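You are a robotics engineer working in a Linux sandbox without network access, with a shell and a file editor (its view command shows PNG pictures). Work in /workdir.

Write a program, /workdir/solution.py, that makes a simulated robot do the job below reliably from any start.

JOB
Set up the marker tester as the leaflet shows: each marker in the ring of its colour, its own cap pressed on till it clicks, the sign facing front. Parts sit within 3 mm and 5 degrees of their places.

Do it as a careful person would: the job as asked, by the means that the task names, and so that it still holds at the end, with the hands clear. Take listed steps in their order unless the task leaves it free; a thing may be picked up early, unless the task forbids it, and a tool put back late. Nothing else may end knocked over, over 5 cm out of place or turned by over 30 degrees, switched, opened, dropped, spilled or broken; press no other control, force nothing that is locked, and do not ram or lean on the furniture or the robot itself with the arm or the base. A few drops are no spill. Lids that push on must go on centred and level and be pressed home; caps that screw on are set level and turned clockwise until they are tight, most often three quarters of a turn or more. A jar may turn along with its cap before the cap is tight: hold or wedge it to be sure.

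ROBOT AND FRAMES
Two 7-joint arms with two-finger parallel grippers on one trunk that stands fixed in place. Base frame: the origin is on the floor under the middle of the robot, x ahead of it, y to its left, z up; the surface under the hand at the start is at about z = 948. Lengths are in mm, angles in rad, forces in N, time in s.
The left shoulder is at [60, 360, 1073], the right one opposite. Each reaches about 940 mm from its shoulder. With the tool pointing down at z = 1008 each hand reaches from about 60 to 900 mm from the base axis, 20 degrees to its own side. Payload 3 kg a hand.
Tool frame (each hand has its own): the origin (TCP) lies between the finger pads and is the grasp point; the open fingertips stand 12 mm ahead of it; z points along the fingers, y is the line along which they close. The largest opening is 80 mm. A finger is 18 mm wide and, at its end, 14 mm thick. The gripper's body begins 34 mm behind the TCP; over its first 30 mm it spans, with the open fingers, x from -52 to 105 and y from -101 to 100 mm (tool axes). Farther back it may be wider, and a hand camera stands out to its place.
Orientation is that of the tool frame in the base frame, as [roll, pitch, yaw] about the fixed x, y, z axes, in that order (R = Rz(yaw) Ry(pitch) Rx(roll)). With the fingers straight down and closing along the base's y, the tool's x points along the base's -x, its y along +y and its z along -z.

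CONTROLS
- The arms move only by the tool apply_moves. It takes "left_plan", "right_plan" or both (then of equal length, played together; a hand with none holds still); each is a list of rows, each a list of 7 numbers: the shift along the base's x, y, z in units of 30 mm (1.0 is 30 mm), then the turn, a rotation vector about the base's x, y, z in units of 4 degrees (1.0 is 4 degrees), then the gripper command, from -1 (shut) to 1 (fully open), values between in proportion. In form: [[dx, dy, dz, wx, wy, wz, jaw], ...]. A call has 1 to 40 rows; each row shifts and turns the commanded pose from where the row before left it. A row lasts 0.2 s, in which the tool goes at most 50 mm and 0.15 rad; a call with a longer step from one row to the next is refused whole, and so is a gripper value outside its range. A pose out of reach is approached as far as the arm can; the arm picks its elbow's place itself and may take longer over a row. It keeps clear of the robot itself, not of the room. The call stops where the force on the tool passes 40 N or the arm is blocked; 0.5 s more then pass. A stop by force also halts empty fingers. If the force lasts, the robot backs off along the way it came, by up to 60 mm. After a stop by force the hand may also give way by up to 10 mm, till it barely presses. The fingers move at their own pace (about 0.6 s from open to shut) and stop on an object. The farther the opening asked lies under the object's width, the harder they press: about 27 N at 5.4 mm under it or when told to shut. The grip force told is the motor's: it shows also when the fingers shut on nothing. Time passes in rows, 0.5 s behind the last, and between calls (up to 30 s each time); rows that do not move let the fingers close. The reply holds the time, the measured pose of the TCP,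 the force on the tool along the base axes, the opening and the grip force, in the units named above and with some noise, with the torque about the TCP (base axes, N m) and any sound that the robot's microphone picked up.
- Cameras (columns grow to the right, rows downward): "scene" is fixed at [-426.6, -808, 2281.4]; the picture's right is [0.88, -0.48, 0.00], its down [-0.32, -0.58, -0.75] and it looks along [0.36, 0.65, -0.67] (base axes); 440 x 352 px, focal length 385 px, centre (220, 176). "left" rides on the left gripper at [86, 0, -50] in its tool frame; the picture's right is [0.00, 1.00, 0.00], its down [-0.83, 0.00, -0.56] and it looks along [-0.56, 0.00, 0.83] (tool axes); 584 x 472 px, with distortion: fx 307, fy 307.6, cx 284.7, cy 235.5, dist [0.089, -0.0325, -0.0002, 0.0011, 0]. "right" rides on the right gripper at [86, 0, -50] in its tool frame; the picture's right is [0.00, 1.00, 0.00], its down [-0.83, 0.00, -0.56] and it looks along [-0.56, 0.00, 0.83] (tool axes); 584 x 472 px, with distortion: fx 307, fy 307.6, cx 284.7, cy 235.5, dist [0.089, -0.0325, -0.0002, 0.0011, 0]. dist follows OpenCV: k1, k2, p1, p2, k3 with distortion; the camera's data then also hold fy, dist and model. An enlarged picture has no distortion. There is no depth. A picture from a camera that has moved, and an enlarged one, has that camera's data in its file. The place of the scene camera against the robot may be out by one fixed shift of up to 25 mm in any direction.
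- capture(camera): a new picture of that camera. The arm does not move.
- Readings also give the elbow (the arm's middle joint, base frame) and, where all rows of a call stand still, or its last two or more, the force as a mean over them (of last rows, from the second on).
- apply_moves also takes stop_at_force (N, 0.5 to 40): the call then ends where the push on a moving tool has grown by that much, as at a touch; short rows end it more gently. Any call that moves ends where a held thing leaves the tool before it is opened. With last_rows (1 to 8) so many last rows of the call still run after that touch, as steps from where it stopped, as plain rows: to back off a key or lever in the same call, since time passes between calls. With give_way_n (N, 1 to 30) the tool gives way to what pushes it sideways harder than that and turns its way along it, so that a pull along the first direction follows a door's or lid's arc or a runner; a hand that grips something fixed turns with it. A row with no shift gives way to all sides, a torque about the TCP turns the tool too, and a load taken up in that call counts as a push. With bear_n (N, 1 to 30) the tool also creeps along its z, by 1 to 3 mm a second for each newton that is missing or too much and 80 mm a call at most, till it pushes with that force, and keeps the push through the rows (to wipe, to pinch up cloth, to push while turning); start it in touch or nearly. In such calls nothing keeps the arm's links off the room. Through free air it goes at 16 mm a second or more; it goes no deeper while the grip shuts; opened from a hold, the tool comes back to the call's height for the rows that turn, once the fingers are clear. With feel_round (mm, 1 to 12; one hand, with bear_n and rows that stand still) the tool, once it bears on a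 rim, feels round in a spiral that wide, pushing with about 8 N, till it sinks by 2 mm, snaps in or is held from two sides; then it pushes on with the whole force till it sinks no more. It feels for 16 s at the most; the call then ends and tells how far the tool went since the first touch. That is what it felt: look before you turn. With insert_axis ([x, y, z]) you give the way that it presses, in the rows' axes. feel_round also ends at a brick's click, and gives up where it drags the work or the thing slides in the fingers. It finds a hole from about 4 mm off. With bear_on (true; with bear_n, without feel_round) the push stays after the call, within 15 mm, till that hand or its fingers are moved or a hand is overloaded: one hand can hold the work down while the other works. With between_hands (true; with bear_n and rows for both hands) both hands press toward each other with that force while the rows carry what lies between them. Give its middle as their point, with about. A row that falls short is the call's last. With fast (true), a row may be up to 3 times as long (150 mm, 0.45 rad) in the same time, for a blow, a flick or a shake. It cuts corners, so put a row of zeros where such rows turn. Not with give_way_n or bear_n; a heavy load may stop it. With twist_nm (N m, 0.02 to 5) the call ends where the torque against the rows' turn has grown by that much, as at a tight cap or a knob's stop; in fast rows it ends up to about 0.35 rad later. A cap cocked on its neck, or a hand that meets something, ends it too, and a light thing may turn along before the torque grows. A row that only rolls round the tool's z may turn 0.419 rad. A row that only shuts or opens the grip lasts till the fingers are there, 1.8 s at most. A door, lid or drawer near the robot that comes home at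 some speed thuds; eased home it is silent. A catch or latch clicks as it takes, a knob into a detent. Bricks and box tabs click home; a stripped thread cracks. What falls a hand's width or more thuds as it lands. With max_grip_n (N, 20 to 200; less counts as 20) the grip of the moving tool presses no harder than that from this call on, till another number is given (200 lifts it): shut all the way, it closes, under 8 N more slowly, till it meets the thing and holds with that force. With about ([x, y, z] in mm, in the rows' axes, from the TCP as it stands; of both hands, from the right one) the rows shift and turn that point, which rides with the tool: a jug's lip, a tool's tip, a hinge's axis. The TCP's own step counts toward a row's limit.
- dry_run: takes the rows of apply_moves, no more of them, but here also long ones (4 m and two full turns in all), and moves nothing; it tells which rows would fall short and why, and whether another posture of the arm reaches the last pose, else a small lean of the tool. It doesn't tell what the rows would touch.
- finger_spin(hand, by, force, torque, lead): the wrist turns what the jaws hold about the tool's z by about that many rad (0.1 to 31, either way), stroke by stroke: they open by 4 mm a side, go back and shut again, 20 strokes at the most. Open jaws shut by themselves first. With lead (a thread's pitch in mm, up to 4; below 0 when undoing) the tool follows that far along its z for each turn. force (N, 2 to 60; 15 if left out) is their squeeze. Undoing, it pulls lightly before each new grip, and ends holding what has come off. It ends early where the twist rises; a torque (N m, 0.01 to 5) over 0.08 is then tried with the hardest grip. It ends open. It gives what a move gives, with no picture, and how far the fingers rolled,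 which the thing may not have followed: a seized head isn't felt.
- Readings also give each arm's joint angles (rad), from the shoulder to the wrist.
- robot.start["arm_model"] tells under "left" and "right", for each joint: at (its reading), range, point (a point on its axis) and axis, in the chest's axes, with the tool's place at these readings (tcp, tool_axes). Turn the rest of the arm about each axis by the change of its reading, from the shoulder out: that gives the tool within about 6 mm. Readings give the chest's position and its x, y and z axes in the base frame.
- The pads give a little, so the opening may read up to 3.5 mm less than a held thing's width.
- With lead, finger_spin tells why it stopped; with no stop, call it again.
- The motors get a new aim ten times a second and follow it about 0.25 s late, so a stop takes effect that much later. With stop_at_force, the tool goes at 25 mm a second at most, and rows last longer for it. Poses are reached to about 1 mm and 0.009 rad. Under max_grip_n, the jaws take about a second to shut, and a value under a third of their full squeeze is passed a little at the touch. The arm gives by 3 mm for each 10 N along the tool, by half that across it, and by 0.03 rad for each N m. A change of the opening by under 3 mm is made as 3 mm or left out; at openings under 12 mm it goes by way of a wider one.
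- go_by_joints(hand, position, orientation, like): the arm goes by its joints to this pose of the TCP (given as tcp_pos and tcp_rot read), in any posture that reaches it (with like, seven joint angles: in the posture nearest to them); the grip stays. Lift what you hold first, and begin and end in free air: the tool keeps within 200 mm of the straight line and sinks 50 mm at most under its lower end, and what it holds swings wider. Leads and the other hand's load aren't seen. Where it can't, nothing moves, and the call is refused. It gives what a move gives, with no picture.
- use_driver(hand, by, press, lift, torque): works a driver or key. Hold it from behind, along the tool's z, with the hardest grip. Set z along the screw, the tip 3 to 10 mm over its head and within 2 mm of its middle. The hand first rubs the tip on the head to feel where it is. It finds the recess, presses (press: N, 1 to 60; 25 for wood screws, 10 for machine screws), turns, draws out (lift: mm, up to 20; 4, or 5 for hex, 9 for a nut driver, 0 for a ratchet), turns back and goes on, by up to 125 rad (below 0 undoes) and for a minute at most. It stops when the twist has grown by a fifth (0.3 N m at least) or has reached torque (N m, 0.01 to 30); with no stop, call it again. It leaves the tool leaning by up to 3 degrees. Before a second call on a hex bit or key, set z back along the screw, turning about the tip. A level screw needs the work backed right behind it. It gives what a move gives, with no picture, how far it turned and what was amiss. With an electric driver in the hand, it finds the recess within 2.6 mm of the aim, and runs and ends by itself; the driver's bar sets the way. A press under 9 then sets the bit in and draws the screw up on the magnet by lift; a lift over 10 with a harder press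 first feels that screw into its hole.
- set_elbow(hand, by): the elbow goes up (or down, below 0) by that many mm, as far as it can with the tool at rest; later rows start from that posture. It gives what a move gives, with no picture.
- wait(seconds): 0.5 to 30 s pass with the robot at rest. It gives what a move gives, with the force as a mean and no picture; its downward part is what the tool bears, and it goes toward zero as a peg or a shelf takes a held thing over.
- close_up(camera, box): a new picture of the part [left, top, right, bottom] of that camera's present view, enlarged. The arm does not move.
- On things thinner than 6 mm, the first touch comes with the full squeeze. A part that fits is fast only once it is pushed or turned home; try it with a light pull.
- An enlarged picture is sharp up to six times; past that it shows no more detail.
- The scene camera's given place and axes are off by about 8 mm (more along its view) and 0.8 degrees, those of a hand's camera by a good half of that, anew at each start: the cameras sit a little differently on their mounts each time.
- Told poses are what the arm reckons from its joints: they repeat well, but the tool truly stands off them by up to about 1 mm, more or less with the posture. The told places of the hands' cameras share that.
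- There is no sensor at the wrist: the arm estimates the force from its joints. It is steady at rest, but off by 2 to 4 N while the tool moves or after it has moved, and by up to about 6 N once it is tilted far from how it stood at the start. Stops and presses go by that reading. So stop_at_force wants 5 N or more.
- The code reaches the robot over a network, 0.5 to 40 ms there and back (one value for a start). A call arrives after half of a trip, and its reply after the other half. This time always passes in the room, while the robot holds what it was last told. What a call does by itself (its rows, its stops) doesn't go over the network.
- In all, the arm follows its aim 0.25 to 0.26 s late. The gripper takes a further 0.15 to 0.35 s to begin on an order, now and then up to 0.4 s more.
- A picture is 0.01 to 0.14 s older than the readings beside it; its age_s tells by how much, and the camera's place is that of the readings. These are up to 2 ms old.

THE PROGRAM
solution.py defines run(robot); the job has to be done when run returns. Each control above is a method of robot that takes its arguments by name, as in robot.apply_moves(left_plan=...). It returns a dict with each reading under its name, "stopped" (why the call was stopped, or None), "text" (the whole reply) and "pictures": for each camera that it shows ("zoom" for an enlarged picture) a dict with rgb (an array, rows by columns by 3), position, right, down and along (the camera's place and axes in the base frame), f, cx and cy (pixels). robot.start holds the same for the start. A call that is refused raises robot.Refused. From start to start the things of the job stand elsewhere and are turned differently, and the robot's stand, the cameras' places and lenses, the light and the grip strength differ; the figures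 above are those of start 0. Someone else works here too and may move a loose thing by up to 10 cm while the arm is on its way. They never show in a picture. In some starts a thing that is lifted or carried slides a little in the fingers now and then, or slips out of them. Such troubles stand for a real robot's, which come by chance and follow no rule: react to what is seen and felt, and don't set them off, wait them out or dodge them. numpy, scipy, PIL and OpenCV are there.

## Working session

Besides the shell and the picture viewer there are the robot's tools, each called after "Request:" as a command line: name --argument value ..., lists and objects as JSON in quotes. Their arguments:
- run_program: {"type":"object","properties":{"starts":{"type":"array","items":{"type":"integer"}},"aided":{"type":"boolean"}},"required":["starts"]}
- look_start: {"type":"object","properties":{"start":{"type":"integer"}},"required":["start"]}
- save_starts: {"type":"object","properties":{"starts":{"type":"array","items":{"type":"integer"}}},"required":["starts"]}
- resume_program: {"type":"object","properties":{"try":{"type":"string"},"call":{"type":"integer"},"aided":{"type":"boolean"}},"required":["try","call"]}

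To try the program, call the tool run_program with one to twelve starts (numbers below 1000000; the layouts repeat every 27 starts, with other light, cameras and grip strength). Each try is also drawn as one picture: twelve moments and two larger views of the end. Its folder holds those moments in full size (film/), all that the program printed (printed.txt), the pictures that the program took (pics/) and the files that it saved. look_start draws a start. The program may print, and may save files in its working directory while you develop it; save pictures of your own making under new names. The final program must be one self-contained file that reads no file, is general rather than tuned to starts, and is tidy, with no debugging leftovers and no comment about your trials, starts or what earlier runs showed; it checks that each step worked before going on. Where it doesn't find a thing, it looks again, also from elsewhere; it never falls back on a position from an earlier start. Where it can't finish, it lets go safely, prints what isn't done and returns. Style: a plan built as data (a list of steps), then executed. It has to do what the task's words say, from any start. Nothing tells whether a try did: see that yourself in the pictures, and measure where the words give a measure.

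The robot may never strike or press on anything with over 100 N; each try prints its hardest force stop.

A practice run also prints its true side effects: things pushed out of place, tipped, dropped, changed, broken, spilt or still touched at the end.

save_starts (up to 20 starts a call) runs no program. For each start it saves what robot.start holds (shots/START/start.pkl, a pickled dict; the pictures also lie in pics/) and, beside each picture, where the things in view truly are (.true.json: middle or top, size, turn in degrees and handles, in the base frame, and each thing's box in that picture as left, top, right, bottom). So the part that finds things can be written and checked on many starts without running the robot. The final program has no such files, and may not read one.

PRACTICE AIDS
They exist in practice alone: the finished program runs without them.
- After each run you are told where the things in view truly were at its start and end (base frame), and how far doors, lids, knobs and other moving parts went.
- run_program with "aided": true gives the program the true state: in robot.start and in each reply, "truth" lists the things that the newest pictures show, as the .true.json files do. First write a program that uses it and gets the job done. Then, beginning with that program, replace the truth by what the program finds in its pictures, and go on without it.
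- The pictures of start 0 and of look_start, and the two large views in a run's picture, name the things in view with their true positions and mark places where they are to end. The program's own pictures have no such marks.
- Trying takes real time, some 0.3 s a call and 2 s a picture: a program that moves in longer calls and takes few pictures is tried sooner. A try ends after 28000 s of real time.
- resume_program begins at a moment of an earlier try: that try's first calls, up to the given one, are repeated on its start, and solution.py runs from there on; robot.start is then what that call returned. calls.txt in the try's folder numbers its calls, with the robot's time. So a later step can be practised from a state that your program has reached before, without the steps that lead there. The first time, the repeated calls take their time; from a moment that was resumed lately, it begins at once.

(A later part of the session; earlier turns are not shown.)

```bash
cd /workdir && cat dev/p2.py
```

```text
# ---------------------------------------------------------------- arms

UPPER_ARM, FOREARM, FOREARM_KINK, WRIST_BACK, WRIST_ASIDE = 326.6, 392.8, 0.21, 207.0, 88.0
PAD_MIDDLE = 3.0
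HAND_BOXES = [(Pose((-39.5, 0, -65.5)), (13.5, 22, 20.5)),             # behind the palm
              (Pose((96, 0, -68), about("y", -34)), (15, 15, 15)),     # camera
              (Pose((56, 0, -85), about("y", -25)), (34, 6, 6))]       # its stalk
HAND_CORNERS = np.vstack([grid((-20, 20), (-101, 101), (-34,)), grid((-31, 31), (-101, 101), (-95, -150)),
                          lathe([(-100, 45), (-290, 45)], 12)]
                         + [at(grid(*[(-h, h) for h in half])) for at, half in HAND_BOXES])
FAR = 30.0    # a clearance beyond which nothing is gained
TOUCH = 8.0    # N


def box_distance(*beyond):
    """The distance from a box, given how far a point lies beyond each pair of its faces."""
    return np.sqrt(sum(np.maximum(b, 0) ** 2 for b in beyond)) + np.minimum(np.maximum.reduce(beyond), 0)


def hand_distance(points, opening):
    """The distance of points of the tool's frame from the fingers, the palm, the camera and the wrist."""
    x, y, z = abs(points[:, 0]), abs(points[:, 1]), points[:, 2]
    out = y - opening / 2
    parts = [box_distance(x - np.where(z < -7, 10.5, 9), np.maximum(-out, out - 14.5 - np.clip(12 - z, 0, 34) / 3),
                          abs(z + 11) - 23),
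             box_distance(x - np.clip(20 - (z + 34) / 5.5, 20, 31), y - 101, abs(z + 92) - 58),
             box_distance(np.hypot(x, y) - 45, abs(z + 195) - 95)]
    parts += [box_distance(*(abs(at.inverse()(points)) - half).T) for at, half in HAND_BOXES]
    return np.minimum.reduce(parts)


def fingertip_height(R):
    """How high the lowest corner of the slightly open fingers is above the TCP."""
    return 12 * R[..., 2, 2] - abs(R[..., 2, :2]) @ (9, 29)


def segment_distance(points, a, b):
    """The least distance of the points from each of the segments a-b."""
    line = b - a
    along, squared = points @ line.T - dot(a, line), dot(points, points)[:, None] - 2 * points @ a.T + dot(a, a)
    share = np.clip(along / dot(line, line), 0, 1)
    return np.sqrt(abs(squared - 2 * share * along + share ** 2 * dot(line, line)).min(0, initial=1e6))


class Hand:
    """One arm with its gripper and camera."""

    def __init__(self, robot, side):
        self.robot, self.side = robot, side
        self.outward = 1 if side == "left" else -1
        self.reply = start = robot.start
        self.shoulder = np.add(start["chest position"], np.array(start["arm_model"][side]["point"][0]) @ start["chest axes"])
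        self.opening = 80.0
        self.held = None          # the part in the fingers
        self.hold = None          # its pose in the tool's frame
        self.clicked = False      # whether a click was heard since this was last cleared
        self.mount, self.gain = np.zeros(6), 1.0
        self.lens = View(start["pictures"][side])
        self.eye = self.pose.inverse() @ self.lens.told

    def reading(self, name):
        return self.reply[f"{self.side}_{name}"]

    @property
    def pose(self):
        return Pose(self.reading("tcp_pos"), Rotation.from_euler("xyz", self.reading("tcp_rot")).as_matrix())

    def azimuth_to(self, point):
        return heading(point - self.shoulder)

    # -- the arm as a model

    def posture(self, tools):
        """For tool poses, with the elbow up: the elbow, the wrist, the way from it to the tool's axis, the wrist's bend."""
        hub = wrist = tools.p - WRIST_BACK * tools.axis
        for _ in range(4):
            line = unit(wrist - self.shoulder)
            upward = unit(UP - line * line[..., 2:])
            span = np.clip(np.linalg.norm(wrist - self.shoulder, axis=-1, keepdims=True), 150, UPPER_ARM + FOREARM - 1)
            dip = np.arccos((FOREARM ** 2 + span ** 2 - UPPER_ARM ** 2) / (2 * FOREARM * span))
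            forearm = line * np.cos(dip + FOREARM_KINK) - upward * np.sin(dip + FOREARM_KINK)
            ahead = unit(forearm - tools.axis * dot(forearm, tools.axis)[..., None])
            wrist = hub - WRIST_ASIDE * ahead
        elbow = wrist - FOREARM * (line * np.cos(dip) - upward * np.sin(dip))
        return elbow, wrist, ahead, np.degrees(np.arccos(np.clip(dot(forearm, tools.axis), -1, 1)))

    def roll(self, tools):
        """How far tool poses are turned about the fingers from the arm's own direction, counted outward."""
        yaw = heading(-(turn(swing(tools.axis, -UP)) @ tools.R)[..., 0])
        return wrap(self.outward * (yaw - self.azimuth_to(tools.p)) + 45) - 45

    def ease(self, tools):
        """How well tool poses are within the arm's range: mm of reach to spare, less near the joints' ends."""
        _, wrist, _, bend = self.posture(tools)
        spare = UPPER_ARM + FOREARM + 4 - np.linalg.norm(wrist - self.shoulder, axis=-1)
        roll = self.roll(tools)
        return np.minimum.reduce([spare, 115 - roll, roll + 210, 168 - bend])

    def clearance(self, tools, cloud, floor, opening, load=None):
        """The least distance of the hand, the forearm and a load (shape, hold) from the points and the floor."""
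        opening = np.broadcast_to(opening, len(tools.p))
        least = np.full(len(tools.p), FAR)
        tall = cloud[cloud[:, 2] > floor + 50][::2]
        for first in range(0, len(least), 100):
            rows = slice(first, first + 100)
            some = tools[rows]
            local = np.float32(cloud) @ np.float32(some.R) - np.float32(some.p[:, None] @ some.R)
            near = (local[..., 2] < 12 + FAR) & (abs(local[..., 1]) < 101 + FAR) & (abs(local[..., 0] - 30) < 90 + FAR)
            pose_index = np.nonzero(near)[0]
            np.minimum.at(least[rows], pose_index, hand_distance(local[near], opening[rows][pose_index]))
            if load:
                middle, half, radius = load[0].core
                beyond = abs(load[1].inverse()(local) - middle) - half
                least[rows] = np.minimum(least[rows], box_distance(*np.moveaxis(beyond, -1, 0)).min(1) - radius)
        elbow, wrist, ahead, _ = self.posture(tools)
        inward = self.outward * np.cross(tools.axis, ahead)
        for end, radius in ((wrist + 78 * inward, 54), (wrist + 80 * ahead, 48), (elbow, 58)):
            above = np.minimum(wrist[:, 2], end[:, 2]) - floor
            least = np.minimum(least, np.minimum(segment_distance(tall, wrist, end), above) - radius)
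        lowest = np.minimum(fingertip_height(tools.R) + 5, (tools.R[:, 2] @ HAND_CORNERS.T).min(1))
        return np.minimum(least, tools.p[:, 2] + lowest - floor)

    def between(self, a, b, step, angle_step):
        """Poses from a to b; the hand rolls the way that its last joint allows."""
        tilts = [swing(-UP, pose.axis) for pose in (a, b)]
        yaws = [self.azimuth_to(pose.p) + self.outward * self.roll(pose) for pose in (a, b)]
        angle = np.linalg.norm(tilts[1] - tilts[0]) + abs(yaws[1] - yaws[0])
        count = int(max(1, np.ceil(np.linalg.norm(b.p - a.p) / step), np.ceil(angle / angle_step)))
        return [Pose(a.p + s * (b.p - a.p), turn(tilts[0] + s * (tilts[1] - tilts[0]))
                     @ about("z", yaws[0] + s * (yaws[1] - yaws[0])) @ DOWN) for s in np.arange(1, count + 1) / count]

    def along(self, start, stops, step, angle_step):
        return [pose for a, b in zip([start, *stops], stops) for pose in self.between(a, b, step, angle_step)]

    # -- moving

    def rows(self, poses):
        jaw = float(np.clip(self.opening / 40 - 1, -1, 1))
        return [[*map(float, (b.p - a.p) / 30), *map(float, turn_vector(b.R @ a.R.T) / 4), jaw]
                for a, b in zip([self.pose, *poses], poses)]

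    def can_follow(self, stops):
        rows = self.rows(self.along(self.pose, stops, 200, 40))[:40]
        return "fall short" not in self.robot.dry_run(**{f"{self.side}_plan": rows})["text"]

    def play(self, poses, **options):
        """Runs through at most 40 poses, a row for each. Tells whether the way was cut short."""
        self.reply = self.robot.apply_moves(**{f"{self.side}_plan": self.rows(poses)}, **options)
        self.clicked |= any(word in str(self.reply.get("heard")) for word in ("snap", "click"))
        if self.held:
            part, part.pose = self.held, self.pose @ self.hold
            if self.reading("opening") < 0.5 * part.shape.width:
                self.held, part.known = None, False
                raise Trouble(f"the {part} slipped out of the fingers")
        return bool(self.reply["stopped"])

    def miss(self, goal):
        """How far the fingers, and what they might hold, are from where a goal would have them."""
        pose = self.pose
        return np.linalg.norm(pose.p - goal.p) + np.linalg.norm(turn_vector(pose.R @ goal.R.T))

    def follow(self, stops, slow=None, within=3.0):
        """Goes through free air by way of these poses, slowly where asked, and comes to rest at the last."""
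        poses = []
        for i, (a, b) in enumerate(zip([self.pose, *stops], stops)):
            poses += self.between(a, b, *((14, 4) if slow is None or slow[i] else (36, 7))) + [b]
        for _ in range(len(poses) // 38 + 3):
            if self.play(poses[:38]):
                raise Trouble(f"the {self.side} hand was stopped on its way: {self.reply['stopped']}")
            if len(poses) <= 38 and self.miss(stops[-1]) < within:
                return
            poses = poses[38:] or stops[-1:]
            poses = self.between(self.pose, poses[0], 14, 4) + poses
        if self.miss(stops[-1]) > 5:
            raise Trouble(f"the {self.side} hand did not get where it was sent")

    def rise(self, by):
        self.follow([self.pose.raised(by)], within=8)

    def feel(self, goal):
        """Creeps toward the goal. Tells whether it touched something."""
        return self.play(self.between(self.pose, goal, 4.5, 3)[:40], stop_at_force=TOUCH)

    def press_down(self, force):
        self.play([self.pose] * 8, bear_n=force, insert_axis=[0, 0, -1])

    def open(self, width):
        self.held = None
        if width != self.opening:
            self.opening = width
            self.play([self.pose])

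    def grip(self, part, pick, hold, width):
        """Shuts the fingers on a part that should be about this wide; they centre it between them."""
        error, before = self.pose.inverse() @ pick, self.opening
        self.open(0.0)
        gap = self.reading("opening")
        if not max(width - 4, width / 2) < gap < width + 3:
            self.open(before)
            part.known = False
            raise Trouble(f"the fingers shut to {gap} mm on the {part}")
        self.held, self.hold = part, Pose(error.p * (1, 0, 1), about("y", turn_vector(error.R)[1])) @ hold

    # -- looking

    def picture(self, points=None):
        """A wide picture, or one enlarged on these points. The view also holds the tool's pose at that moment."""
        box = None
        if points is not None:
            pixels = self.lens.project(points, (self.pose @ self.eye).nudged(self.mount))
            size = np.array(self.lens.rgb.shape[1::-1]) - 1
            half = size / 2 * np.clip(np.max(np.ptp(pixels, axis=0) / size) * 1.1, 1 / 6, 1)
            middle = np.clip((pixels.min(0) + pixels.max(0)) / 2, half, size - half)
            if half[0] < 0.42 * size[0]:
                box = [int(round(v)) for v in (*(middle - half), *(middle + half))]
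        if box:
            picture = self.robot.close_up(camera=self.side, box=box)["pictures"]["zoom"]
        else:
            picture = self.robot.capture(camera=self.side)["pictures"][self.side]
        view = View(picture, self.mount, self.gain)
        view.tool, view.opening = view.told @ self.eye.inverse(), self.reading("opening")
        return view


def past_fingers(view, points):
    """Which points the view's own fingers don't hide or crowd."""
    ends, eye = view.tool.inverse()(points), view.tool.inverse()(view.camera.p)
    hidden = np.zeros(len(points), bool)
    for x in (11, 0, -11):
        share = np.clip((eye[0] - x) / np.maximum(eye[0] - ends[:, 0], 1e-3), 0, 1.1)
        _, y, z = (eye + share[:, None] * (ends - eye)).T
        out = abs(y) - view.opening / 2
        hidden |= (share < 1.1) & (z < 14.5) & (out > -2.5) & (out < 30)
    return ~hidden
```

```bash
cd /workdir && cat dev/p3.py
```

```text
# ---------------------------------------------------------------- grips

APPROACH = 45.0    # parts are taken and set down along an upright stroke of this length
STAGING = grid((-130,), (-70, -20, 30, 80), (0,))    # free places on the board for changing the grip


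@dataclass
class Grip:
    tools: Pose       # tool poses that all give this hold
    openings: np.ndarray
    hold: Pose
    width: float
    cost: float


def standing_grips(part, final):
    shape = part.shape
    upside_down = end_for_end(Pose(), shape) if part.pose.axis[2] < 0 else Pose()
    spins = Pose(np.zeros((36, 3)), about("z", np.arange(0, 360, 10)))
    for depth, tilt in grid((10, 14, 18), range(25, 61, 5) if final else range(-20, 51, 10)):
        R = pointing(0, tilt)
        tool = Pose((shape.length - depth) * UP - PAD_MIDDLE * R[:, 2], R)
        yield Grip(part.pose @ upside_down @ spins @ tool, np.full(36, shape.width + 12), (upside_down @ tool).inverse(),
                   shape.width, ((tilt - 40) / 20) ** 2 * final + abs(depth - 12) / 10)


def lying_grips(part, final):
    """Grips with the fingertips just off the ground: across the rod, perhaps askew or leaning, or end to end."""
    shape, flat = part.shape, Pose(R=about("y", -90))
    if final:
        ways = grid(shape.length - np.array((10, 14, 18)), (0,), range(-55, -24, 5), (0,), (3,))
    else:
        spread, tilts = shape.length / 2 + np.arange(-18, 19, 4.5), range(-50, 51, 10)
        ways = np.vstack([grid(spread, (0, 180), tilts, (0,), (3, 5.5)), grid(spread, (0, 180), tilts, (-6, 6), (2.5,))])
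        if shape is CAP:
            ways = np.vstack([ways, grid((shape.length / 2,), (-90, 90), tilts, (0,), (3, 6))])
    for along, azimuth, tilt, lean, gap in ways:
        across = azimuth % 180 == 0
        skews = np.array([0] if final else [0, -10, 10, -20, 20, -30, 30, -40, 40, -50, 50][:11 if across else 5])
        width = shape.width if across else shape.length
        openings = 8 + width / np.cos(np.radians(skews)) + 18 * abs(np.tan(np.radians(skews)))
        R = about("x", lean) @ pointing(azimuth + skews, tilt)
        height = gap - shape.width / 2 - fingertip_height(R[0])
        tools = flat @ Pose(np.tile(about("x", lean) @ (along, 0, height), (len(skews), 1)), R)
        cost = ((tilt + 42) / 20) ** 2 if final else abs(along - shape.length / 2) / 8 + abs(tilt) / 20
        yield Grip(part.pose @ tools, openings, tools[0].inverse(), width, cost + abs(lean) / 2 + max(gap - 3, 0) / 2)


def sign_grips(part, final):
    """Grips on the upper part of either side."""
    for side, height, tilt in grid((-1, 1), (163, 140, 120), range(40, 81, 5)):
        tool = Pose((0, side * (SIGN_HALF_WIDTH - 12), height), pointing(-90 * side, tilt))
        yield Grip(batch([part.pose @ tool]), np.array([24.0]), tool.inverse(), SIGN.width,
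                   ((tilt - 55) / 20) ** 2 + (163 - height) / 30)


def grips(part, final):
    """The ways to take a part; the final ones let the hand's camera watch it go into its place."""
    ways = sign_grips if part.shape is SIGN else standing_grips if part.upright else lying_grips
    return [grip for grip in ways(part, final) if hand_distance(grip.hold(part.shape.surface), 80).min() > 4]


def placing(tool, hold, point, axis, spins=0.0):
    """Tool poses that bring a held part's foot to a point and its axis to a direction, then spun about the vertical."""
    R = about("z", spins) @ turn(swing(tool.R @ hold.axis, axis)) @ tool.R
    return Pose(point - R @ hold.p, R)


def settled(pose):
    """A rod's pose spun about its axis so that, if it lies, its x points down."""
    if abs(pose.axis[2]) > 0.7:
        return pose
    return Pose(pose.p, about("z", heading(pose.axis)) @ about("y", np.degrees(np.arccos(pose.axis[2]))))


@dataclass
class Transfer:
    hand: Hand
    grip: Grip
    choice: int
    place: Pose
    cost: float


# ---------------------------------------------------------------- the bench: what is known, and getting about on it

STANDING_SPREAD, LYING_SPREAD = np.array([[1, 1, 0.3, 0.5, 0.5, 0.01], [0.2, 1.5, 1.5, 3, 0.35, 0.01]])
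EXITS = [(0, 0, 0), (0, 0, 50), (0, 0, 110), (0, 0, 180), (-110, 0, 30), (-170, 0, 110), (-240, 0, 190)]
LOOKING_HEIGHT = 195.0
RACK_AREA = grid((-125, 80), (150, 260), (0, 110))
PEG_AREA = grid((-135, 95), (-260, -110), (0, 45))
SEARCH_AREAS = [grid((x - 130, x + 130), (y - 170, y + 170), (0,)) for x in (-30, -200) for y in (0, -230, 230)]
SLOT_VIEWS = [(-75, 56), (-25, 56)]
RING_AREA = grid((-55, 35), (-74, 74), (45,))
RING_VIEWS = [(0, 24, 280), (-45, 46, 195), (-25, 46, 95), (0, 12, 95), (30, 36, 95), (45, 56, 195)]    # aside, slant, height


class Bench:
    def __init__(self, robot):
        self.left, self.right = self.hands = Hand(robot, "left"), Hand(robot, "right")
        self.kit, self.surveyed = None, False
        self.parts = {(shape, ring): Part(shape, ring=ring) for shape in (MARKER, CAP) for ring in range(len(RINGS))}
        self.parts[SIGN, None] = Part(SIGN)

    @property
    def holder(self):
        """Where the sign stands in its holder."""
        return self.kit @ Pose(np.mean(HOLDER, axis=1) * (1, 1, 0), about("z", -90))

    def goal(self, part):
        """Where a part belongs."""
        if part.shape is SIGN:
            return self.kit @ Pose(SLOT_FLOOR)
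        return self.kit @ Pose(RINGS[part.ring] + UP * (BARREL_LENGTH * (part.shape is CAP) - HOLE_DEPTH))

    def in_place(self, part):
        """Whether a part's pose is that of its place. The sign, which could lean in its slot, has to stand quite upright."""
        goal = self.goal(part)
        offset = np.linalg.norm(part.middle - goal((0, 0, part.shape.length / 2)))
        if part.shape is SIGN:
            return offset < 2.5 and np.linalg.norm(turn_vector(goal.R.T @ part.pose.R)) < 1.6
        return offset < 4 and part.pose.axis[2] > np.cos(np.radians(5))

    def seen_parts(self, without=None):
        return np.vstack([np.zeros((0, 3))] + [part.pose(part.shape.surface) for part in self.parts.values()
                                               if part.pose and part is not without])

    def cloud(self, without=None):
        """Points on everything that the hands must not touch; until the survey is over, the stores count as full."""
        return np.vstack([self.kit(FIXTURES), self.seen_parts(without)] + [self.kit(STORES)] * (not self.surveyed))

    def ground(self, point):
        return self.kit.p[2] + support_height(self.kit.inverse()([point]))[0]

    def in_sight(self, part):
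        """A test for which points on a part are hidden neither by other things nor by the camera's own fingers."""
        cloud = np.vstack([self.kit(FIXTURES), self.seen_parts(part)])

        def test(view, points):
            ends = points + 12 * unit(view.camera.p - points)
            gaps = segment_distance(cloud[cloud[:, 2] > points[:, 2].min()], ends, np.broadcast_to(view.camera.p, ends.shape))
            local = self.kit.inverse()(points)
            return (gaps > 4.5) & (local[:, 2] > support_height(local) - 2.5) & past_fingers(view, points)

        return test

    def nearer_hand(self, point):
        return self.left if self.kit.inverse()(point)[1] > -100 else self.right

    # -- routes

    def go(self, hand, goal, alone=True):
        """Takes a hand to a pose by a short and roomy route. Unless both are needed, the other one makes way first."""
        if alone:
            self.park(self.right if hand is self.left else self.left)
        cloud, floor = self.cloud(hand.held), self.kit.p[2] + min(0, self.ground(goal.p) - self.kit.p[2])
        load = hand.held and (hand.held.shape, hand.hold)
        start, opening = hand.pose, hand.reading("opening")
        least = min(6, *hand.clearance(batch([start, goal]), cloud, floor, opening, load)) - 0.7
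        legs = {}

        def leg(a, b):
            if (a, b) not in legs:
                tools = batch(hand.between(a, b, 14, 6))
                room = hand.clearance(tools, cloud, floor, opening, load)
                if load:
                    carried = (tools @ hand.hold).R[:, 2] @ load[0].outline.T + (tools @ hand.hold).p[:, 2:]
                    room = np.minimum(room, carried.min(1) - floor)
                blocked = room.min() < least or hand.ease(tools).min() < min(2, hand.ease(start) - 3)
                legs[a, b] = (np.inf if blocked else 6 * np.maximum(16 - room, 0).sum(), room.min() < 20)
            return legs[a, b]

        def length(route):
            return np.linalg.norm(np.diff(batch(route).p, axis=0), axis=1).sum()

        outs, ins = ([end] + [Pose(end.p + offset, end.R) for offset in EXITS[1:]] for end in (start, goal))
        routes = [list(dict.fromkeys((start, a, b, goal))) for a, b in itertools.product(outs, ins)]
        rated = []
        for route in sorted(routes, key=length):
            if len(rated) > 2 and length(route) > min(cost for cost, _ in rated):
                break
            cost = length(route) + sum(leg(a, b)[0] for a, b in zip(route, route[1:]))
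            if cost < np.inf:
                rated.append((cost, route))
        for _, route in sorted(rated, key=lambda item: item[0])[:6]:
            if hand.can_follow(route[1:]):
                return hand.follow(route[1:], [leg(a, b)[1] for a, b in zip(route, route[1:])])
        raise NoRoute(f"the {hand.side} hand found no route")

    def park(self, hand):
        rest = Pose(hand.shoulder + (370, 50 * hand.outward, 200), DOWN)
        if hand.miss(rest) > 15:
            self.go(hand, rest, alone=False) if self.kit else hand.follow([rest], [False])

    # -- looking

    def look(self, hand, points, *wishes, part=None, alone=True, height=LOOKING_HEIGHT):
        """A picture of some points from above a height, along a ray as near as may be to a wish (azimuth, slant)."""
        target = points.mean(0)
        azimuth, slant, lag = grid(range(-180, 180, 10), (12, 24, 36, 46, 56, 64), (12, 25, 45)).T
        R, rays = pointing(azimuth, slant - lag), pointing(azimuth, slant)[..., 2]
        drop = (R[:, 2] @ (np.vstack([HAND_CORNERS, (0, 0, 18)]) - hand.eye.p).T).min(1)
        distance = np.maximum((self.kit.p[2] + height - drop - target[2]) / -rays[:, 2],
                              1.7 * np.linalg.norm(points - target, axis=1).max())
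        eyes = target - distance[:, None] * rays
        tools = Pose(eyes - R @ hand.eye.p, R)
        wished = pointing(*np.array(wishes, float).T)[..., 2]
        ease = hand.ease(tools)
        cost = np.degrees(np.arccos(np.clip(rays @ wished.T, -1, 1))).min(1) + abs(lag - 25) / 4 + 200 / np.maximum(ease, 1)
        best = [i for i in np.argsort(cost)[:120] if ease[i] > 10]
        cloud = self.cloud(part)
        if part and best:
            sight = segment_distance(cloud[cloud[:, 2] > target[2]], target - 22 * rays[best], eyes[best])
            cost[best] += 5 * np.maximum(12 - sight, 0)
        room = hand.clearance(tools[best], self.cloud(), self.kit.p[2], 80)
        for i in sorted(np.array(best)[room > 20], key=lambda i: cost[i])[:8]:
            try:
                self.go(hand, tools[i], alone)
            except NoRoute:
                continue
            hand.open(80.0)
            return hand.picture(points)
        raise Trouble(f"the {hand.side} hand found no place to look from")

    def find_stand(self):
        """Finds the stand roughly, and balances each camera's colours on the board."""
        for hand in self.hands:
            self.park(hand)
        for hand, (x, y, azimuth) in itertools.product(self.hands, [(540, 180, -20), (500, 20, -10), (520, 380, -15)]):
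            hand.follow([Pose((x, y * hand.outward, TABLE_HEIGHT + 330), pointing(azimuth * hand.outward, 5))], [False])
            view = hand.picture()
            hand.gain = hand.gain * 112 / np.percentile(view.rgb[..., 1], 70)
            self.kit = search_stand(View(view.picture, gain=hand.gain))
            if self.kit:
                return
            if y > 300:
                self.park(hand)
        raise Trouble("the stand was not found")

    def balance_colours(self, hand):
        view = self.look(hand, self.kit(SEARCH_AREAS[0]), (hand.azimuth_to(self.kit.p), 36))
        pixels = view.project(self.kit(grid(range(-160, 131, 5), range(-295, 296, 5), (0,))))
        board = view.read(view.rgb, pixels[view.shows(pixels)])
        lit = board[np.argsort(board[:, 1])][int(0.7 * len(board)):int(0.9 * len(board))]
        hand.gain = hand.gain * BOARD_RGB / np.median(lit, axis=0)

    def calibrate(self):
        """Fits the stand's pose and both cameras' mounts to the rings as seen from several sides, far and near."""
        sights = []
        for hand in self.hands:
            self.balance_colours(hand)
            for aside, slant, height in RING_VIEWS:
                view = self.look(hand, self.kit(RING_AREA), (hand.azimuth_to(self.kit.p) + aside, slant), height=height)
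                rough = search_stand(view)
                if not rough:
                    continue
                colours = read_ring_colours(view, rough)
                rings = [(lathe([(0, RING_OUTSIDE)], 64) + ring, colour) for ring, colour in zip(RINGS, colours)]
                found = fit([view], rings, rough, np.array([8, 8, 8, 2, 2, 3]), usable=past_fingers)
                if found.quality > 0.6:
                    sights.append((hand, view, view.project(found.pose(RINGS)), colours))
            if sum(sight[0] is hand for sight in sights) < 4:
                raise Trouble(f"the {hand.side} camera did not see the rings well enough")

        def kit_from(values):
            return self.kit @ Pose(values[12:15], about("z", values[15]))

        def residuals(values):
            mounts = dict(zip(self.hands, values[:12].reshape(2, 6)))
            rings = kit_from(values)(RINGS)
            gaps = [(view.project(rings, view.told.nudged(mounts[hand])) - pixels) / view.scale(rings)[:, None]
                    for hand, view, pixels, _ in sights]
            return np.append(np.ravel(gaps) / 0.5, values / (*2 * (5, 5, 10, 0.7, 0.7, 0.7), 30, 30, 10, 10))

        values = least_squares(residuals, np.zeros(16), loss="soft_l1").x
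        self.left.mount, self.right.mount = values[:12].reshape(2, 6)
        self.kit = kit_from(values)
        readings = [colours for *_, colours in sights]
        for (shape, ring), part in self.parts.items():
            part.colour = None if shape is SIGN else max(readings, key=readings.count)[ring]

    def refit(self, part, views, guesses, slack=1.0):
        """Fits a marker or cap near the best of some guesses, with more or less slack. Tells whether it was there."""
        fits = [fit(views, part.bodies, settled(guess), slack * (STANDING_SPREAD if abs(guess.axis[2]) > 0.7 else LYING_SPREAD),
                    usable=self.in_sight(part)) for guess in guesses]
        found = max(fits, key=lambda found: found.quality)
        part.known = found.quality > (0.55 if slack > 1 else 0.45)
        if part.known:
            part.pose = settled(found.pose)
            rest = self.ground(part.middle) + part.shape.width / 2
            if abs(part.pose.axis[2]) < 0.07 and abs(part.middle[2] - rest) < 2:
                part.pose = settled(Pose(np.append(part.pose.p[:2], rest), turn(swing(UP, part.pose.axis * (1, 1, 0)))))
        return part.known

    def confirm(self, part, views):
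        """Tells whether a marker or cap is still where it was, and corrects its pose."""
        return self.refit(part, views, [part.pose @ Pose((0, 0, slide)) for slide in ((0,) if part.upright else (0, -8, 8))])

    def recognise(self, part, views):
        """Looks for a marker or cap in these pictures. Tells whether it is there."""
        others = [self.kit(ring_band(RING_OUTSIDE + 2, RINGS[part.ring]))]
        others += [other.pose(other.shape.surface) for other in self.parts.values()
                   if other.known and other.colour == part.colour]
        guesses = search_rod(views, part, self.kit, others) + [self.goal(part)]
        if any(self.refit(part, views, guesses, slack) for slack in (2.5, 10)):
            on_peg = np.linalg.norm(self.kit(PEGS) - part.pose.p, axis=1).min() < 5
            part.ends_known = part.shape is MARKER or (part.upright and on_peg) or self.in_place(part)
        return part.known

    def find(self, part):
        """Searches for a marker or cap: where it was last, where its kind is kept, then all round."""
        areas = [self.kit(area) for area in (RACK_AREA if part.shape is MARKER else PEG_AREA, *SEARCH_AREAS)]
        if part.pose:
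            last = np.append(part.middle[:2], self.kit.p[2])
            areas = [last + grid((-110, 110), (-110, 110), (0, 60))] + sorted(areas, key=lambda a: np.linalg.norm(a.mean(0) - last))
        for area in areas:
            hand, views = self.nearer_hand(area.mean(0)), []
            for azimuth, slant in ((-50, 36), (5, 30), (-20, 12)):
                views.append(self.look(hand, area, (azimuth, slant)))
                if any(self.recognise(part, [other, views[-1]]) for other in views[:-1]):
                    return
        raise Trouble(f"the {part} was not found")

    def tell_ends(self, cap):
        """Looks at a loose cap's ends until it is clear which is the mouth."""
        hand, views, evidence = self.nearer_hand(cap.middle), [], 0
        way = heading(cap.pose.axis)
        wishes = [[(way, 56), (way + 180, 56)], [(way + 25, 46), (way + 205, 46)], [(way - 25, 56), (way + 155, 56)]]
        for wish in [[(0, 12)], [(-40, 24)]] if cap.upright else wishes:
            views.append(self.look(hand, cap.middle + grid(*3 * [(-30, 30)]), *wish, part=cap))
            if not self.confirm(cap, views):
                raise Trouble(f"the {cap} is no longer where it was")
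            evidence = mouth_evidence(views, cap, self.in_sight(cap))
            if abs(evidence) >= 1:
                break
        if evidence < 0:
            cap.pose = settled(end_for_end(cap.pose, CAP))
        cap.ends_known = abs(evidence) >= 1

    def sight_sign(self, sign, hand, guess, wishes, loose, alone=True):
        """Fits the sign near a guess in pictures from two sides. Gives its pose, or None, and the pictures."""
        views = [self.look(hand, guess(SIGN.outline), wish, alone=alone) for wish in wishes]
        spread, usable = np.array([2, 5, 4, 3, 2, 1]), self.in_sight(sign)
        best = fit(views, sign.bodies, guess, spread, (3, 1.5, 0.8), usable)
        for start in loose:
            if best.quality > 0.75:
                break
            best = max(best, fit(views, sign.bodies, guess, spread, (4, 2, 0.8), usable, np.array(start, float)),
                       key=lambda found: found.quality)
        return best.pose if best.quality > 0.5 else None, views

    def find_sign(self, sign):
        """Finds the sign standing in its holder or in the slot, and which of its faces is printed."""
        for seat, hand, wishes in ((self.holder, self.right, [(-65, 56), (-25, 56)]), (self.goal(sign), self.left, SLOT_VIEWS)):
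            shifts = [(2.5 * lean, y, 0, 0, 1.6 * lean, 0) for y, lean in grid((0, -6, 6), (0, -1.5, 1.5))]
            pose, views = self.sight_sign(sign, hand, seat, wishes, shifts)
            if pose:
                sign.pose = pose if shows_print(views, pose) else pose @ Pose(R=about("z", 180))
                sign.known = sign.ends_known = True
                return
        raise Trouble("the sign was not found")

    # -- choosing grips

    def rate(self, hand, tools, openings, cloud, floor, load=None):
        """What it costs to come down to these tool poses: much where room or reach is scarce."""
        ease = np.minimum(hand.ease(tools), hand.ease(tools.raised(APPROACH)))
        room = np.where(ease > 3, FAR, 0)
        away = np.linalg.norm(cloud - tools.p.mean(0), axis=1)
        near, around = cloud[away < 50], cloud[away < 380]
        for points, lift in ((near, 0), (around[::7], 0), (around, 0), (around, APPROACH), (around, APPROACH / 2)):
            left = np.nonzero(room > 0.8)[0]
            if len(points) and len(left):
                room[left] = np.minimum(room[left], hand.clearance(
                    tools[left].raised(lift), points, floor, np.broadcast_to(openings, len(room))[left], load))
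        sideways = np.cross(unit(tools.p - hand.shoulder), tools.axis)[:, 2]
        return np.where(room > 0.8, 30 / np.maximum(room, 0.8) + 40 / np.maximum(ease, 3) + 6 * sideways ** 2, np.inf)

    def rate_places(self, hand, part, tool, hold, width, final):
        """The best tool pose for setting a held part down, in its own place or on the board, and what it costs."""
        shape, goal, spins = part.shape, self.goal(part), np.arange(0, 360, 10)
        extra, load, axis = 0, None, tool.R @ hold.axis
        if shape is SIGN:
            places = batch([goal @ hold.inverse()])
        elif final:
            places = placing(tool, hold, goal.p, UP, spins)
        else:
            standing = axis[2] > 0.7 and shape is CAP
            level = UP if standing else unit((axis if abs(axis[2]) < 0.7 else np.sign(axis[2]) * tool.axis) * (1, 1, 0))
            turned = placing(tool, hold, np.zeros(3), level, spins)
            ways = (turned @ hold).axis
            rest = max(0 if standing else shape.width / 2, 2 - turned.p[0, 2] - fingertip_height(turned.R[0]))
            feet = (self.kit(STAGING) + rest * UP)[:, None] - (0 if standing else ways * shape.length / 2)
            places = Pose((turned.p + feet).reshape(-1, 3), np.tile(turned.R, (len(STAGING), 1, 1)))
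            away = self.left.azimuth_to(self.kit(STAGING))[:, None]
            extra = 0 if standing else (abs(wrap(heading(-ways) - away - 10)) / 12).ravel()
            crowd = self.seen_parts(part)
            gaps = np.linalg.norm((crowd - self.kit(STAGING)[:, None])[..., :2], axis=2).min(1)
            extra, load = extra + np.repeat(np.maximum(90 - gaps, 0) / 4, len(spins)), (shape, hold)
        cost = self.rate(hand, places, width + 12, self.cloud(part), self.kit.p[2], load) + extra
        return places[cost.argmin()], cost.min()

    def plan_transfer(self, part, final):
        """The best way for either hand to take a part to its place or, if not final, to a free spot."""
        options, best = grips(part, final), None
        if not options:
            return None
        tools = Pose(np.vstack([grip.tools.p for grip in options]), np.vstack([grip.tools.R for grip in options]))
        openings = np.concatenate([grip.openings for grip in options])
        floor = min(self.kit.p[2], self.ground(part.middle))
        picks = []
        for hand in self.hands:
            costs = self.rate(hand, tools, openings, self.cloud(part), floor)
            journey = np.linalg.norm(hand.pose.p - part.middle) / 300
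            for grip, cost in zip(options, np.split(costs, np.cumsum([len(grip.openings) for grip in options]))):
                cost = cost + (grip.openings - grip.openings.min()) / 3
                picks.append((cost.min() + grip.cost + journey, hand, grip, cost.argmin()))
        for cost, hand, grip, choice in sorted(picks, key=lambda pick: pick[0]):
            if cost + 1.5 >= (best.cost if best else np.inf):
                break
            place, more = self.rate_places(hand, part, grip.tools[choice], grip.hold, grip.width, final)
            if cost + more < (best.cost if best else np.inf):
                best = Transfer(hand, grip, choice, place, cost + more)
        return best
```

```bash
cd /workdir && cat dev/p4.py; cat dev/dbg.py
```

```text
# ---------------------------------------------------------------- handling

def surroundings(part, margin=8):
    """Points that frame a part in a picture."""
    return (part.pose(part.shape.surface)[:, None] + margin * grid(*3 * [(-1, 1)])).reshape(-1, 3)


def choose_transfer(bench, part):
    """Straight to the part's place if that is easy, else by way of a free spot. Also tells which it is."""
    direct = bench.plan_transfer(part, final=True)
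    if part.shape is not SIGN and not (direct and direct.cost < 12):
        relay = bench.plan_transfer(part, final=False)
        if relay and (not direct or relay.cost + 6 < direct.cost):
            return relay, False
    if not direct:
        part.known = False
        raise Trouble(f"there is no room to take the {part}")
    return direct, True


def take(bench, part, transfer):
    """Comes down on a part, after a last look at it, and shuts the fingers on it."""
    hand, grip = transfer.hand, transfer.grip
    pick, opening = grip.tools[transfer.choice], grip.openings[transfer.choice]
    hand.open(min(opening, hand.opening))
    bench.go(hand, pick.raised(APPROACH))
    hand.open(opening)
    if part.shape is not SIGN:
        before = part.pose
        if not bench.confirm(part, [hand.picture(surroundings(part))]):
            raise Trouble(f"the {part} is no longer where it was")
        pick = part.pose @ before.inverse() @ pick
        if hand.clearance(batch([pick]), bench.cloud(part), bench.ground(part.middle) - 50, opening)[0] < 0:
            raise Trouble(f"the {part} has shifted too close to something")
    hand.follow([pick.raised(APPROACH)], within=1)
    if hand.feel(pick) and hand.pose.p[2] > pick.p[2] + 2.5:
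        part.known = False
        raise Trouble(f"the hand met something on its way down to the {part}")
    hand.grip(part, pick, grip.hold, grip.width)


def let_go(hand):
    part = hand.held
    part.pose = part.pose if part.shape is SIGN else settled(part.pose)
    hand.open(min(hand.reading("opening") + 13, 80))
    hand.rise(APPROACH)


def set_down(bench, hand, place):
    bench.go(hand, place.raised(APPROACH))
    hand.feel(place.raised(-1.2))
    let_go(hand)


def sight_held_rod(bench, hand, place):
    """Measures in one picture how the rod sits in the fingers and where it has to go. Gives that goal."""
    part, goal = hand.held, bench.goal(hand.held)
    if part.shape is MARKER:
        seat = Part(MARKER, part.colour, pose=goal.raised(HOLE_DEPTH))
        bodies = [(lathe([(0, RING_OUTSIDE)], 64), part.colour)]
        ray = place.R @ (hand.hold.p - hand.eye.p)
        clear_of_ring = HOLE_DEPTH + 38 * -ray[2] / np.hypot(*ray[:2])
        hand.play([place.raised(np.clip(clear_of_ring, APPROACH, APPROACH + 25))] * 2)
    else:
        seat = bench.parts[MARKER, part.ring]
        bodies = seat.bodies
    view = hand.picture(np.vstack([surroundings(part), seat.pose(bodies[0][0])]))
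    pose = fit_held_rod(view, part, view.tool @ hand.hold)
    if not pose:
        raise Trouble(f"the {part} is not seen in the fingers")
    hand.hold, part.pose = view.tool.inverse() @ pose, pose
    found = fit([view], bodies, seat.pose, np.array([1, 1, 0.5, 0.5, 0.5, 0.01]), (4, 2, 1, 0.5), bench.in_sight(seat))
    if found.quality < 0.35:
        if part.shape is CAP:
            seat.known = seat.done = False
        raise Trouble(f"the place for the {part} is not where it was")
    return Pose((found.pose @ seat.pose.inverse() @ goal).p, goal.R)


def sight_held_sign(bench, hand):
    """Lets the other camera measure how the sign sits in the fingers."""
    other = bench.left if hand is bench.right else bench.right
    slides = [(0, y, z, tip, 0, 0) for y, z, tip in grid((0, -7, 7), (0, -7, 7), (0, -5, 5))]
    pose, _ = bench.sight_sign(hand.held, other, hand.pose @ hand.hold, SLOT_VIEWS, slides, alone=False)
    if not pose:
        raise Trouble("the sign is not seen in the fingers")
    hand.hold = hand.pose.inverse() @ pose


def insert(bench, hand, place):
    """Lowers the held part into its place, as deep as it goes under a light touch."""
    part = hand.held
    for attempt, aside in enumerate((0, 0, 1.2, -1.2, 0)):
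        bench.go(hand, place.raised(APPROACH), alone=not attempt)
        if part.shape is SIGN:
            sight_held_sign(bench, hand)
            goal = bench.goal(part)
            place = (goal @ Pose((aside, 0, 0))) @ hand.hold.inverse()
        else:
            goal = sight_held_rod(bench, hand, place)
            place = placing(place, hand.hold, goal.p + aside * unit(place.axis * (1, 1, 0)), UP)
        if bench.rate(hand, batch([place]), part.shape.width + 12, bench.cloud(part), bench.kit.p[2])[0] == np.inf:
            place, cost = bench.rate_places(hand, part, hand.pose, hand.hold, part.shape.width, final=True)
            if cost == np.inf:
                break
            continue
        hand.follow([place.raised(APPROACH)], within=0.7)
        hand.clicked = False
        hand.feel(place.raised(-2))
        if hand.clicked and part.shape is CAP or hand.pose.p[2] - place.p[2] < (10 if part.shape is CAP else 5):
            return
        hand.follow([place.raised(APPROACH)])
    part.ends_known = part.shape is not CAP
    raise Trouble(f"the {part} did not go into its place")


def finish_marker(bench, hand):
    """Lets go of a marker and looks whether it stays in its ring."""
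    marker = hand.held
    let_go(hand)
    marker.pose = bench.goal(marker)
    if not (bench.confirm(marker, [hand.picture(surroundings(marker))]) and bench.in_place(marker)):
        marker.known = False
        raise Trouble(f"the {marker} does not stand in its ring")
    marker.pose = bench.goal(marker)


def finish_cap(bench, hand):
    """Presses a cap home till it clicks, and lets go."""
    cap = hand.held
    for force in (22, 28, 30):
        if not hand.clicked:
            hand.press_down(force)
    let_go(hand)
    cap.pose, cap.known = bench.goal(cap), hand.clicked
    if not hand.clicked:
        raise Trouble(f"the {cap} did not click")


def finish_sign(bench, hand):
    """Lets go of the sign so that it stays upright in its slot, and looks whether it did."""
    sign, other = hand.held, bench.left if hand is bench.right else bench.right
    hand.open(24.0)
    leans = [(2.5 * lean, 0, 0, 0, 1.6 * lean, 0) for lean in (-1.5, 1.5)]
    pose, _ = bench.sight_sign(sign, other, bench.goal(sign), SLOT_VIEWS, leans, alone=False)
    sign.pose, sign.known = pose or sign.pose, bool(pose)
    hand.rise(APPROACH)
    if not (sign.known and bench.in_place(sign)):
        raise Trouble("the sign does not stand upright in its slot")


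FINISH = {MARKER: finish_marker, CAP: finish_cap, SIGN: finish_sign}


def locate(bench, part):
    if not part.known:
        bench.find_sign(part) if part.shape is SIGN else bench.find(part)
    if not part.ends_known:
        bench.tell_ends(part)


def put_in_place(bench, part):
    """Takes a part to its place, on the way setting it down for a better grip where that is needed."""
    for _ in range(4):
        locate(bench, part)
        there = bench.in_place(part)
        if there and part.shape is not CAP:
            return
        transfer, final = choose_transfer(bench, part)
        hand = transfer.hand
        hand.clicked = False
        take(bench, part, transfer)
        if not there:
            hand.rise(APPROACH)
            (insert if final else set_down)(bench, hand, transfer.place)
        if there or final:
            return FINISH[part.shape](bench, hand)
    raise Trouble(f"no good grip on the {part} was found")


def put_aside(bench, hand):
    """Sets a held part down: in its holder or on a free spot, or failing that right where the hand is."""
    part = hand.held
    try:
        if part.shape is SIGN:
            place = bench.holder @ hand.hold.inverse()
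        else:
            place, _ = bench.rate_places(hand, part, hand.pose, hand.hold, hand.reading("opening"), final=False)
        set_down(bench, hand, place)
    except Trouble:
        for _ in range(3):
            if not hand.held or hand.feel(hand.pose.raised(-120)):
                break
        if hand.held:
            let_go(hand)
    part.known = False


def make_safe(bench):
    """Sets down whatever is still held and lifts the hands off the work."""
    for hand in bench.hands if bench.kit else ():
        try:
            if hand.held:
                put_aside(bench, hand)
            elif hand.clearance(batch([hand.pose]), bench.cloud(), bench.kit.p[2], hand.reading("opening"))[0] < 8:
                hand.rise(25)
        except Trouble as trouble:
            print("While making safe:", trouble)


# ---------------------------------------------------------------- the plan

def survey(bench):
    """Finds the stand, calibrates the cameras, and finds the loose parts."""
    bench.find_stand()
    bench.calibrate()
    bench.find_sign(bench.parts[SIGN, None])
    for shape, hand, area, wishes in ((CAP, bench.right, PEG_AREA, ((-50, 36), (15, 30))),
                                      (MARKER, bench.left, RACK_AREA, ((-50, 36), (-15, 50)))):
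        views = [bench.look(hand, bench.kit(area), wish) for wish in wishes]
        parts = [part for part in bench.parts.values() if part.shape is shape]
        for part in 2 * parts:
            if not part.known:
                bench.recognise(part, views)
    for part in bench.parts.values():
        if not part.known:
            bench.find(part)
    bench.surveyed = True


def place_all(bench, shape, rings):
    """Puts these parts in their places, the nearest first; one that gives trouble twice waits for the others."""
    parts = [bench.parts[shape, ring] for ring in rings]
    while waiting := [part for part in parts if not part.done and part.troubles < MOST_TROUBLES
                      and (shape is not CAP or bench.parts[MARKER, part.ring].done)]:
        part = min(waiting, key=lambda part: (part.troubles // 2, part.middle[0] if part.pose else 0))
        try:
            put_in_place(bench, part)
            part.done = True
        except Trouble as trouble:
            print("Trouble:", trouble)
            part.troubles += 1
            make_safe(bench)


def withdraw(bench):
    for hand in bench.hands:
        bench.park(hand)


MOST_TROUBLES = 6
PLAN = [(survey,),
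        (place_all, MARKER, ROWS[0]), (place_all, CAP, ROWS[0]),
        (place_all, MARKER, ROWS[1]), (place_all, CAP, ROWS[1]),
        (place_all, SIGN, [None]),
        (withdraw,)]


def run(robot):
    bench = Bench(robot)
    for step, *details in PLAN:
        step(bench, *details)
    left = [str(part) for part in bench.parts.values() if not part.done]
    print("Not done: " + ", ".join(left) if left else "The marker tester is set up.")


# ================================================================ DEV ONLY
import pickle as _pk, time as _tm, traceback as _tb, functools as _ft
np.set_printoptions(precision=1, suppress=True, linewidth=200)
_S = dict(n=0, f=0, truth=[], t0=_tm.time(), bench=None, quiet=0)
def _log(*a):
    b = _S['bench']; t = max(h.reply['time'] for h in b.hands) if b else 0
    with open('log.txt', 'a') as fh: _print('[%5.0f %4.0f]' % (t, _tm.time() - _S['t0']), *a, file=fh)
_print = print
class _Abort(BaseException): pass
def print(*a):
    _log('PRINT', *a); _print(*a, flush=True); _S['quiet'] += 1
    if _S['quiet'] > 8: raise _Abort()
def _near(p, name):
    c = [t for t in _S['truth'] if name in t['name'] and 'centre' in t and (name != 'marker' or t['name'] == 'tester marker')]
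    if not c: return ''
    t = min(c, key=lambda t: np.linalg.norm(np.array(t['centre']) - p))
    return 'err %s (tilt %s yaw %s)' % (p - np.array(t['centre']), t['tilt'], t['yaw'] + 90)
def _pp(part):
    if not part.pose: return f'{part}: none'
    mid = part.pose((0, 0, 63.5)) if part.shape is MARKER else part.middle
    return '%s at %s tilt %.1f head %.0f %s' % (part, mid, np.degrees(np.arccos(np.clip(part.pose.axis[2], -1, 1))), heading(part.pose.axis), _near(mid, part.shape.name))
class _Robot:
    def __init__(s, r): s.r = r; s.start = r.start; s.Refused = r.Refused; s.n = 0
    def __getattr__(s, k):
        def call(**kw):
            if _tm.time() - _S['t0'] > 2400: raise _Abort()
            r = getattr(s.r, k)(**kw); s.n += 1
            if k in ('capture', 'close_up') and r.get('truth'): _S['truth'] = r['truth']
            if r.get('heard'): _log('   heard', r['heard'], 'call', s.n)
            if r.get('stopped'): _log('   stopped:', r['stopped'][:110], 'call', s.n)
            if k == 'dry_run' and 'fall short' in r['text']: _log('   dry:', r['text'][:200])
            return r
        return call
_pic = Hand.picture
def _picture(self, points=None):
    v = _pic(self, points); _S['n'] += 1; v.n = _S['n']
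    _pk.dump(dict(picture=v.picture, mount=self.mount, gain=self.gain, tool=(v.tool.p, v.tool.R), opening=v.opening, side=self.side, truth=_S['truth']), open('v%03d.pkl' % v.n, 'wb'))
    return v
Hand.picture = _picture
_fit = fit
def fit(views, bodies, guess, spread, reaches=(5, 2.5, 1.2, 0.7), usable=None, start=None):
    r = _fit(views, bodies, guess, spread, reaches, usable, start); _S['f'] += 1
    ims = []
    for v in views:
        im = np.ascontiguousarray(np.clip(v.rgb * 1.4, 0, 255).astype(np.uint8)[:, :, ::-1])
        ev = np.vstack([c for c, _ in bodies])
        for colour, pts, nrm in silhouette(v, bodies, r.pose, np.linalg.norm(np.ptp(ev, axis=0)) / 60):
            if not len(pts): continue
            P = r.pose(pts); px = v.project(P); keep = usable(v, P) if usable else np.ones(len(P), bool)
            found, good = find_edges(v, P, nrm, colour, reaches[-1])
            gap = abs(dot(px - found, nrm) / (v.scale(P) + 1.3))
            for q, k, g, d in zip(px, keep, good, gap):
                if abs(q).max() < 5000: cv2.circle(im, tuple(np.rint(q * 16).astype(int)), 18, (255, 0, 255) if not k else (0, 255, 0) if g and d < .5 else (0, 0, 255), -1, cv2.LINE_AA, 4)
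        cv2.putText(im, 'f%d v%d %s q%.2f' % (_S['f'], getattr(v, 'n', 0), bodies[0][1], r.quality), (4, 16), 0, .55, (0, 255, 255), 1)
        ims.append(cv2.resize(im, (584, 472)))
    cv2.imwrite('f%03d.jpg' % _S['f'], np.hstack(ims))
    d = guess.inverse() @ r.pose
    _log('      fit f%d v%s %s q%.2f m%.2f shift %s turn %s' % (_S['f'], [getattr(v, 'n', 0) for v in views], bodies[0][1], r.quality, r.misfit, d.p, turn_vector(d.R)))
    return r
def _wrap(owner, name, after=None, before=None):
    f = owner[name] if isinstance(owner, dict) else getattr(owner, name)
    @_ft.wraps(f)
    def g(*a, **k):
        if before: _log(name, before(*a, **k))
        r = f(*a, **k)
        if after: _log('  ', name, '->', after(r, *a, **k))
        return r
    owner.__setitem__(name, g) if isinstance(owner, dict) else setattr(owner, name, g)
def _tp(T): return '%s az %.0f tilt %.0f' % (T.p, heading(-T.R[:, 0]), np.degrees(np.arcsin(-T.R[2, 0])))
_G = globals()
_wrap(Bench, 'calibrate', lambda r, b: 'kit %s yaw %.2f L %s R %s gains %s %s %s' % (b.kit.p, heading(b.kit.R[:, 0]), np.round(b.left.mount, 2).tolist(), np.round(b.right.mount, 2).tolist(), np.round(b.left.gain, 2).tolist(), np.round(b.right.gain, 2).tolist(), [b.parts[CAP, i].colour for i in range(6)]))
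_wrap(Bench, 'find_stand', lambda r, b: (b.kit.p, heading(b.kit.R[:, 0])))
_wrap(Bench, 'refit', lambda r, b, part, *a, **k: (r, _pp(part)))
_wrap(Bench, 'find', lambda r, b, part: _pp(part), lambda b, part: str(part))
_wrap(Bench, 'find_sign', lambda r, b, part: _pp(part) + ' faces %.0f' % heading(-part.pose.R[:, 0]))
_wrap(Bench, 'tell_ends', lambda r, b, part: (part.ends_known, _pp(part)))
_wrap(Bench, 'sight_sign', lambda r, b, s, *a, **k: _pp(Part(SIGN, pose=r[0])))
_wrap(Bench, 'look', lambda r, b, h, *a, **k: 'v%d %s %s elbow %s' % (r.n, h.side, _tp(h.pose), h.reading('elbow')))
_wrap(_G, 'mouth_evidence', lambda r, *a: round(r, 2))
_wrap(_G, 'choose_transfer', lambda r, b, part: '%s final=%s %s cost %.1f open %.0f pick %s place %s' % (part, r[1], r[0].hand.side, r[0].cost, r[0].grip.openings[r[0].choice], _tp(r[0].grip.tools[r[0].choice]), _tp(r[0].place)))
_wrap(Hand, 'grip', lambda r, h, *a: 'opening %s at %s off %s elbow %s call %d' % (h.reading('opening'), h.pose.p, h.pose.p - a[1].p, h.reading('elbow'), h.robot.n))
_wrap(Hand, 'feel', lambda r, h, goal: 'touched=%s off %s F %s' % (r, h.pose.p - goal.p, h.reading('contact_force')))
_wrap(Hand, 'press_down', lambda r, h, f: 'at %s F %s' % (h.pose.p, h.reading('contact_force')))
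_wrap(_G, 'sight_held_rod', lambda r, b, h, pl: 'goal off %s held %s' % (r.p - b.goal(h.held).p, _pp(h.held)))
_wrap(_G, 'put_in_place', lambda r, b, part: 'DONE ' + _pp(part), lambda b, part: '%s call %d' % (part, b.left.robot.n))
_init = Bench.__init__
def _binit(self, robot):
    _init(self, robot); _S['bench'] = self
Bench.__init__ = _binit
_run = run
def run(robot):
    try: _run(_Robot(robot))
    except _Abort: _print('ABORTED')
    except Exception as e: _log(_tb.format_exc()); _print('CRASH', repr(e))
```

```bash
cd /workdir && tail -70 solution.py; ls; ls runs | tail -30; cat dev/lg.sh
```

```text
def run(robot):
    r = robot.capture(camera='scene')
    print({k: v for k, v in r.items() if 'tcp' in k})
    print([(t['name'], t.get('centre')) for t in r['truth'] if 'stand' in t['name'] or 'cap' in t['name']])
data
dev
pics
runs
shots
solution.py
start0
002_start1
004_start0
005_start0
006_start0
007_start0
008_start0
009_start0
010_start0
011_start1
011_start13
011_start17
011_start18
011_start19
011_start2
011_start20
011_start4
011_start5
011_start6
011_start7
011_start9
012_start0
012_start3
013_start3
014_start0
014_start1
014_start3
015_start3
016_start3
017_start3
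018_start0
# lg.sh run pattern-from : compact log
grep -v "look ->" /workdir/runs/$1/log.txt | grep -v "fit f.*shift" | sed -n "/${2:-put_in_place}/,\$p" | sed 's/  */ /g; s/(True, //; s/ elbow \[[^]]*\]//; s/stopped in row/row/' | cut -c1-${3:-170}
```

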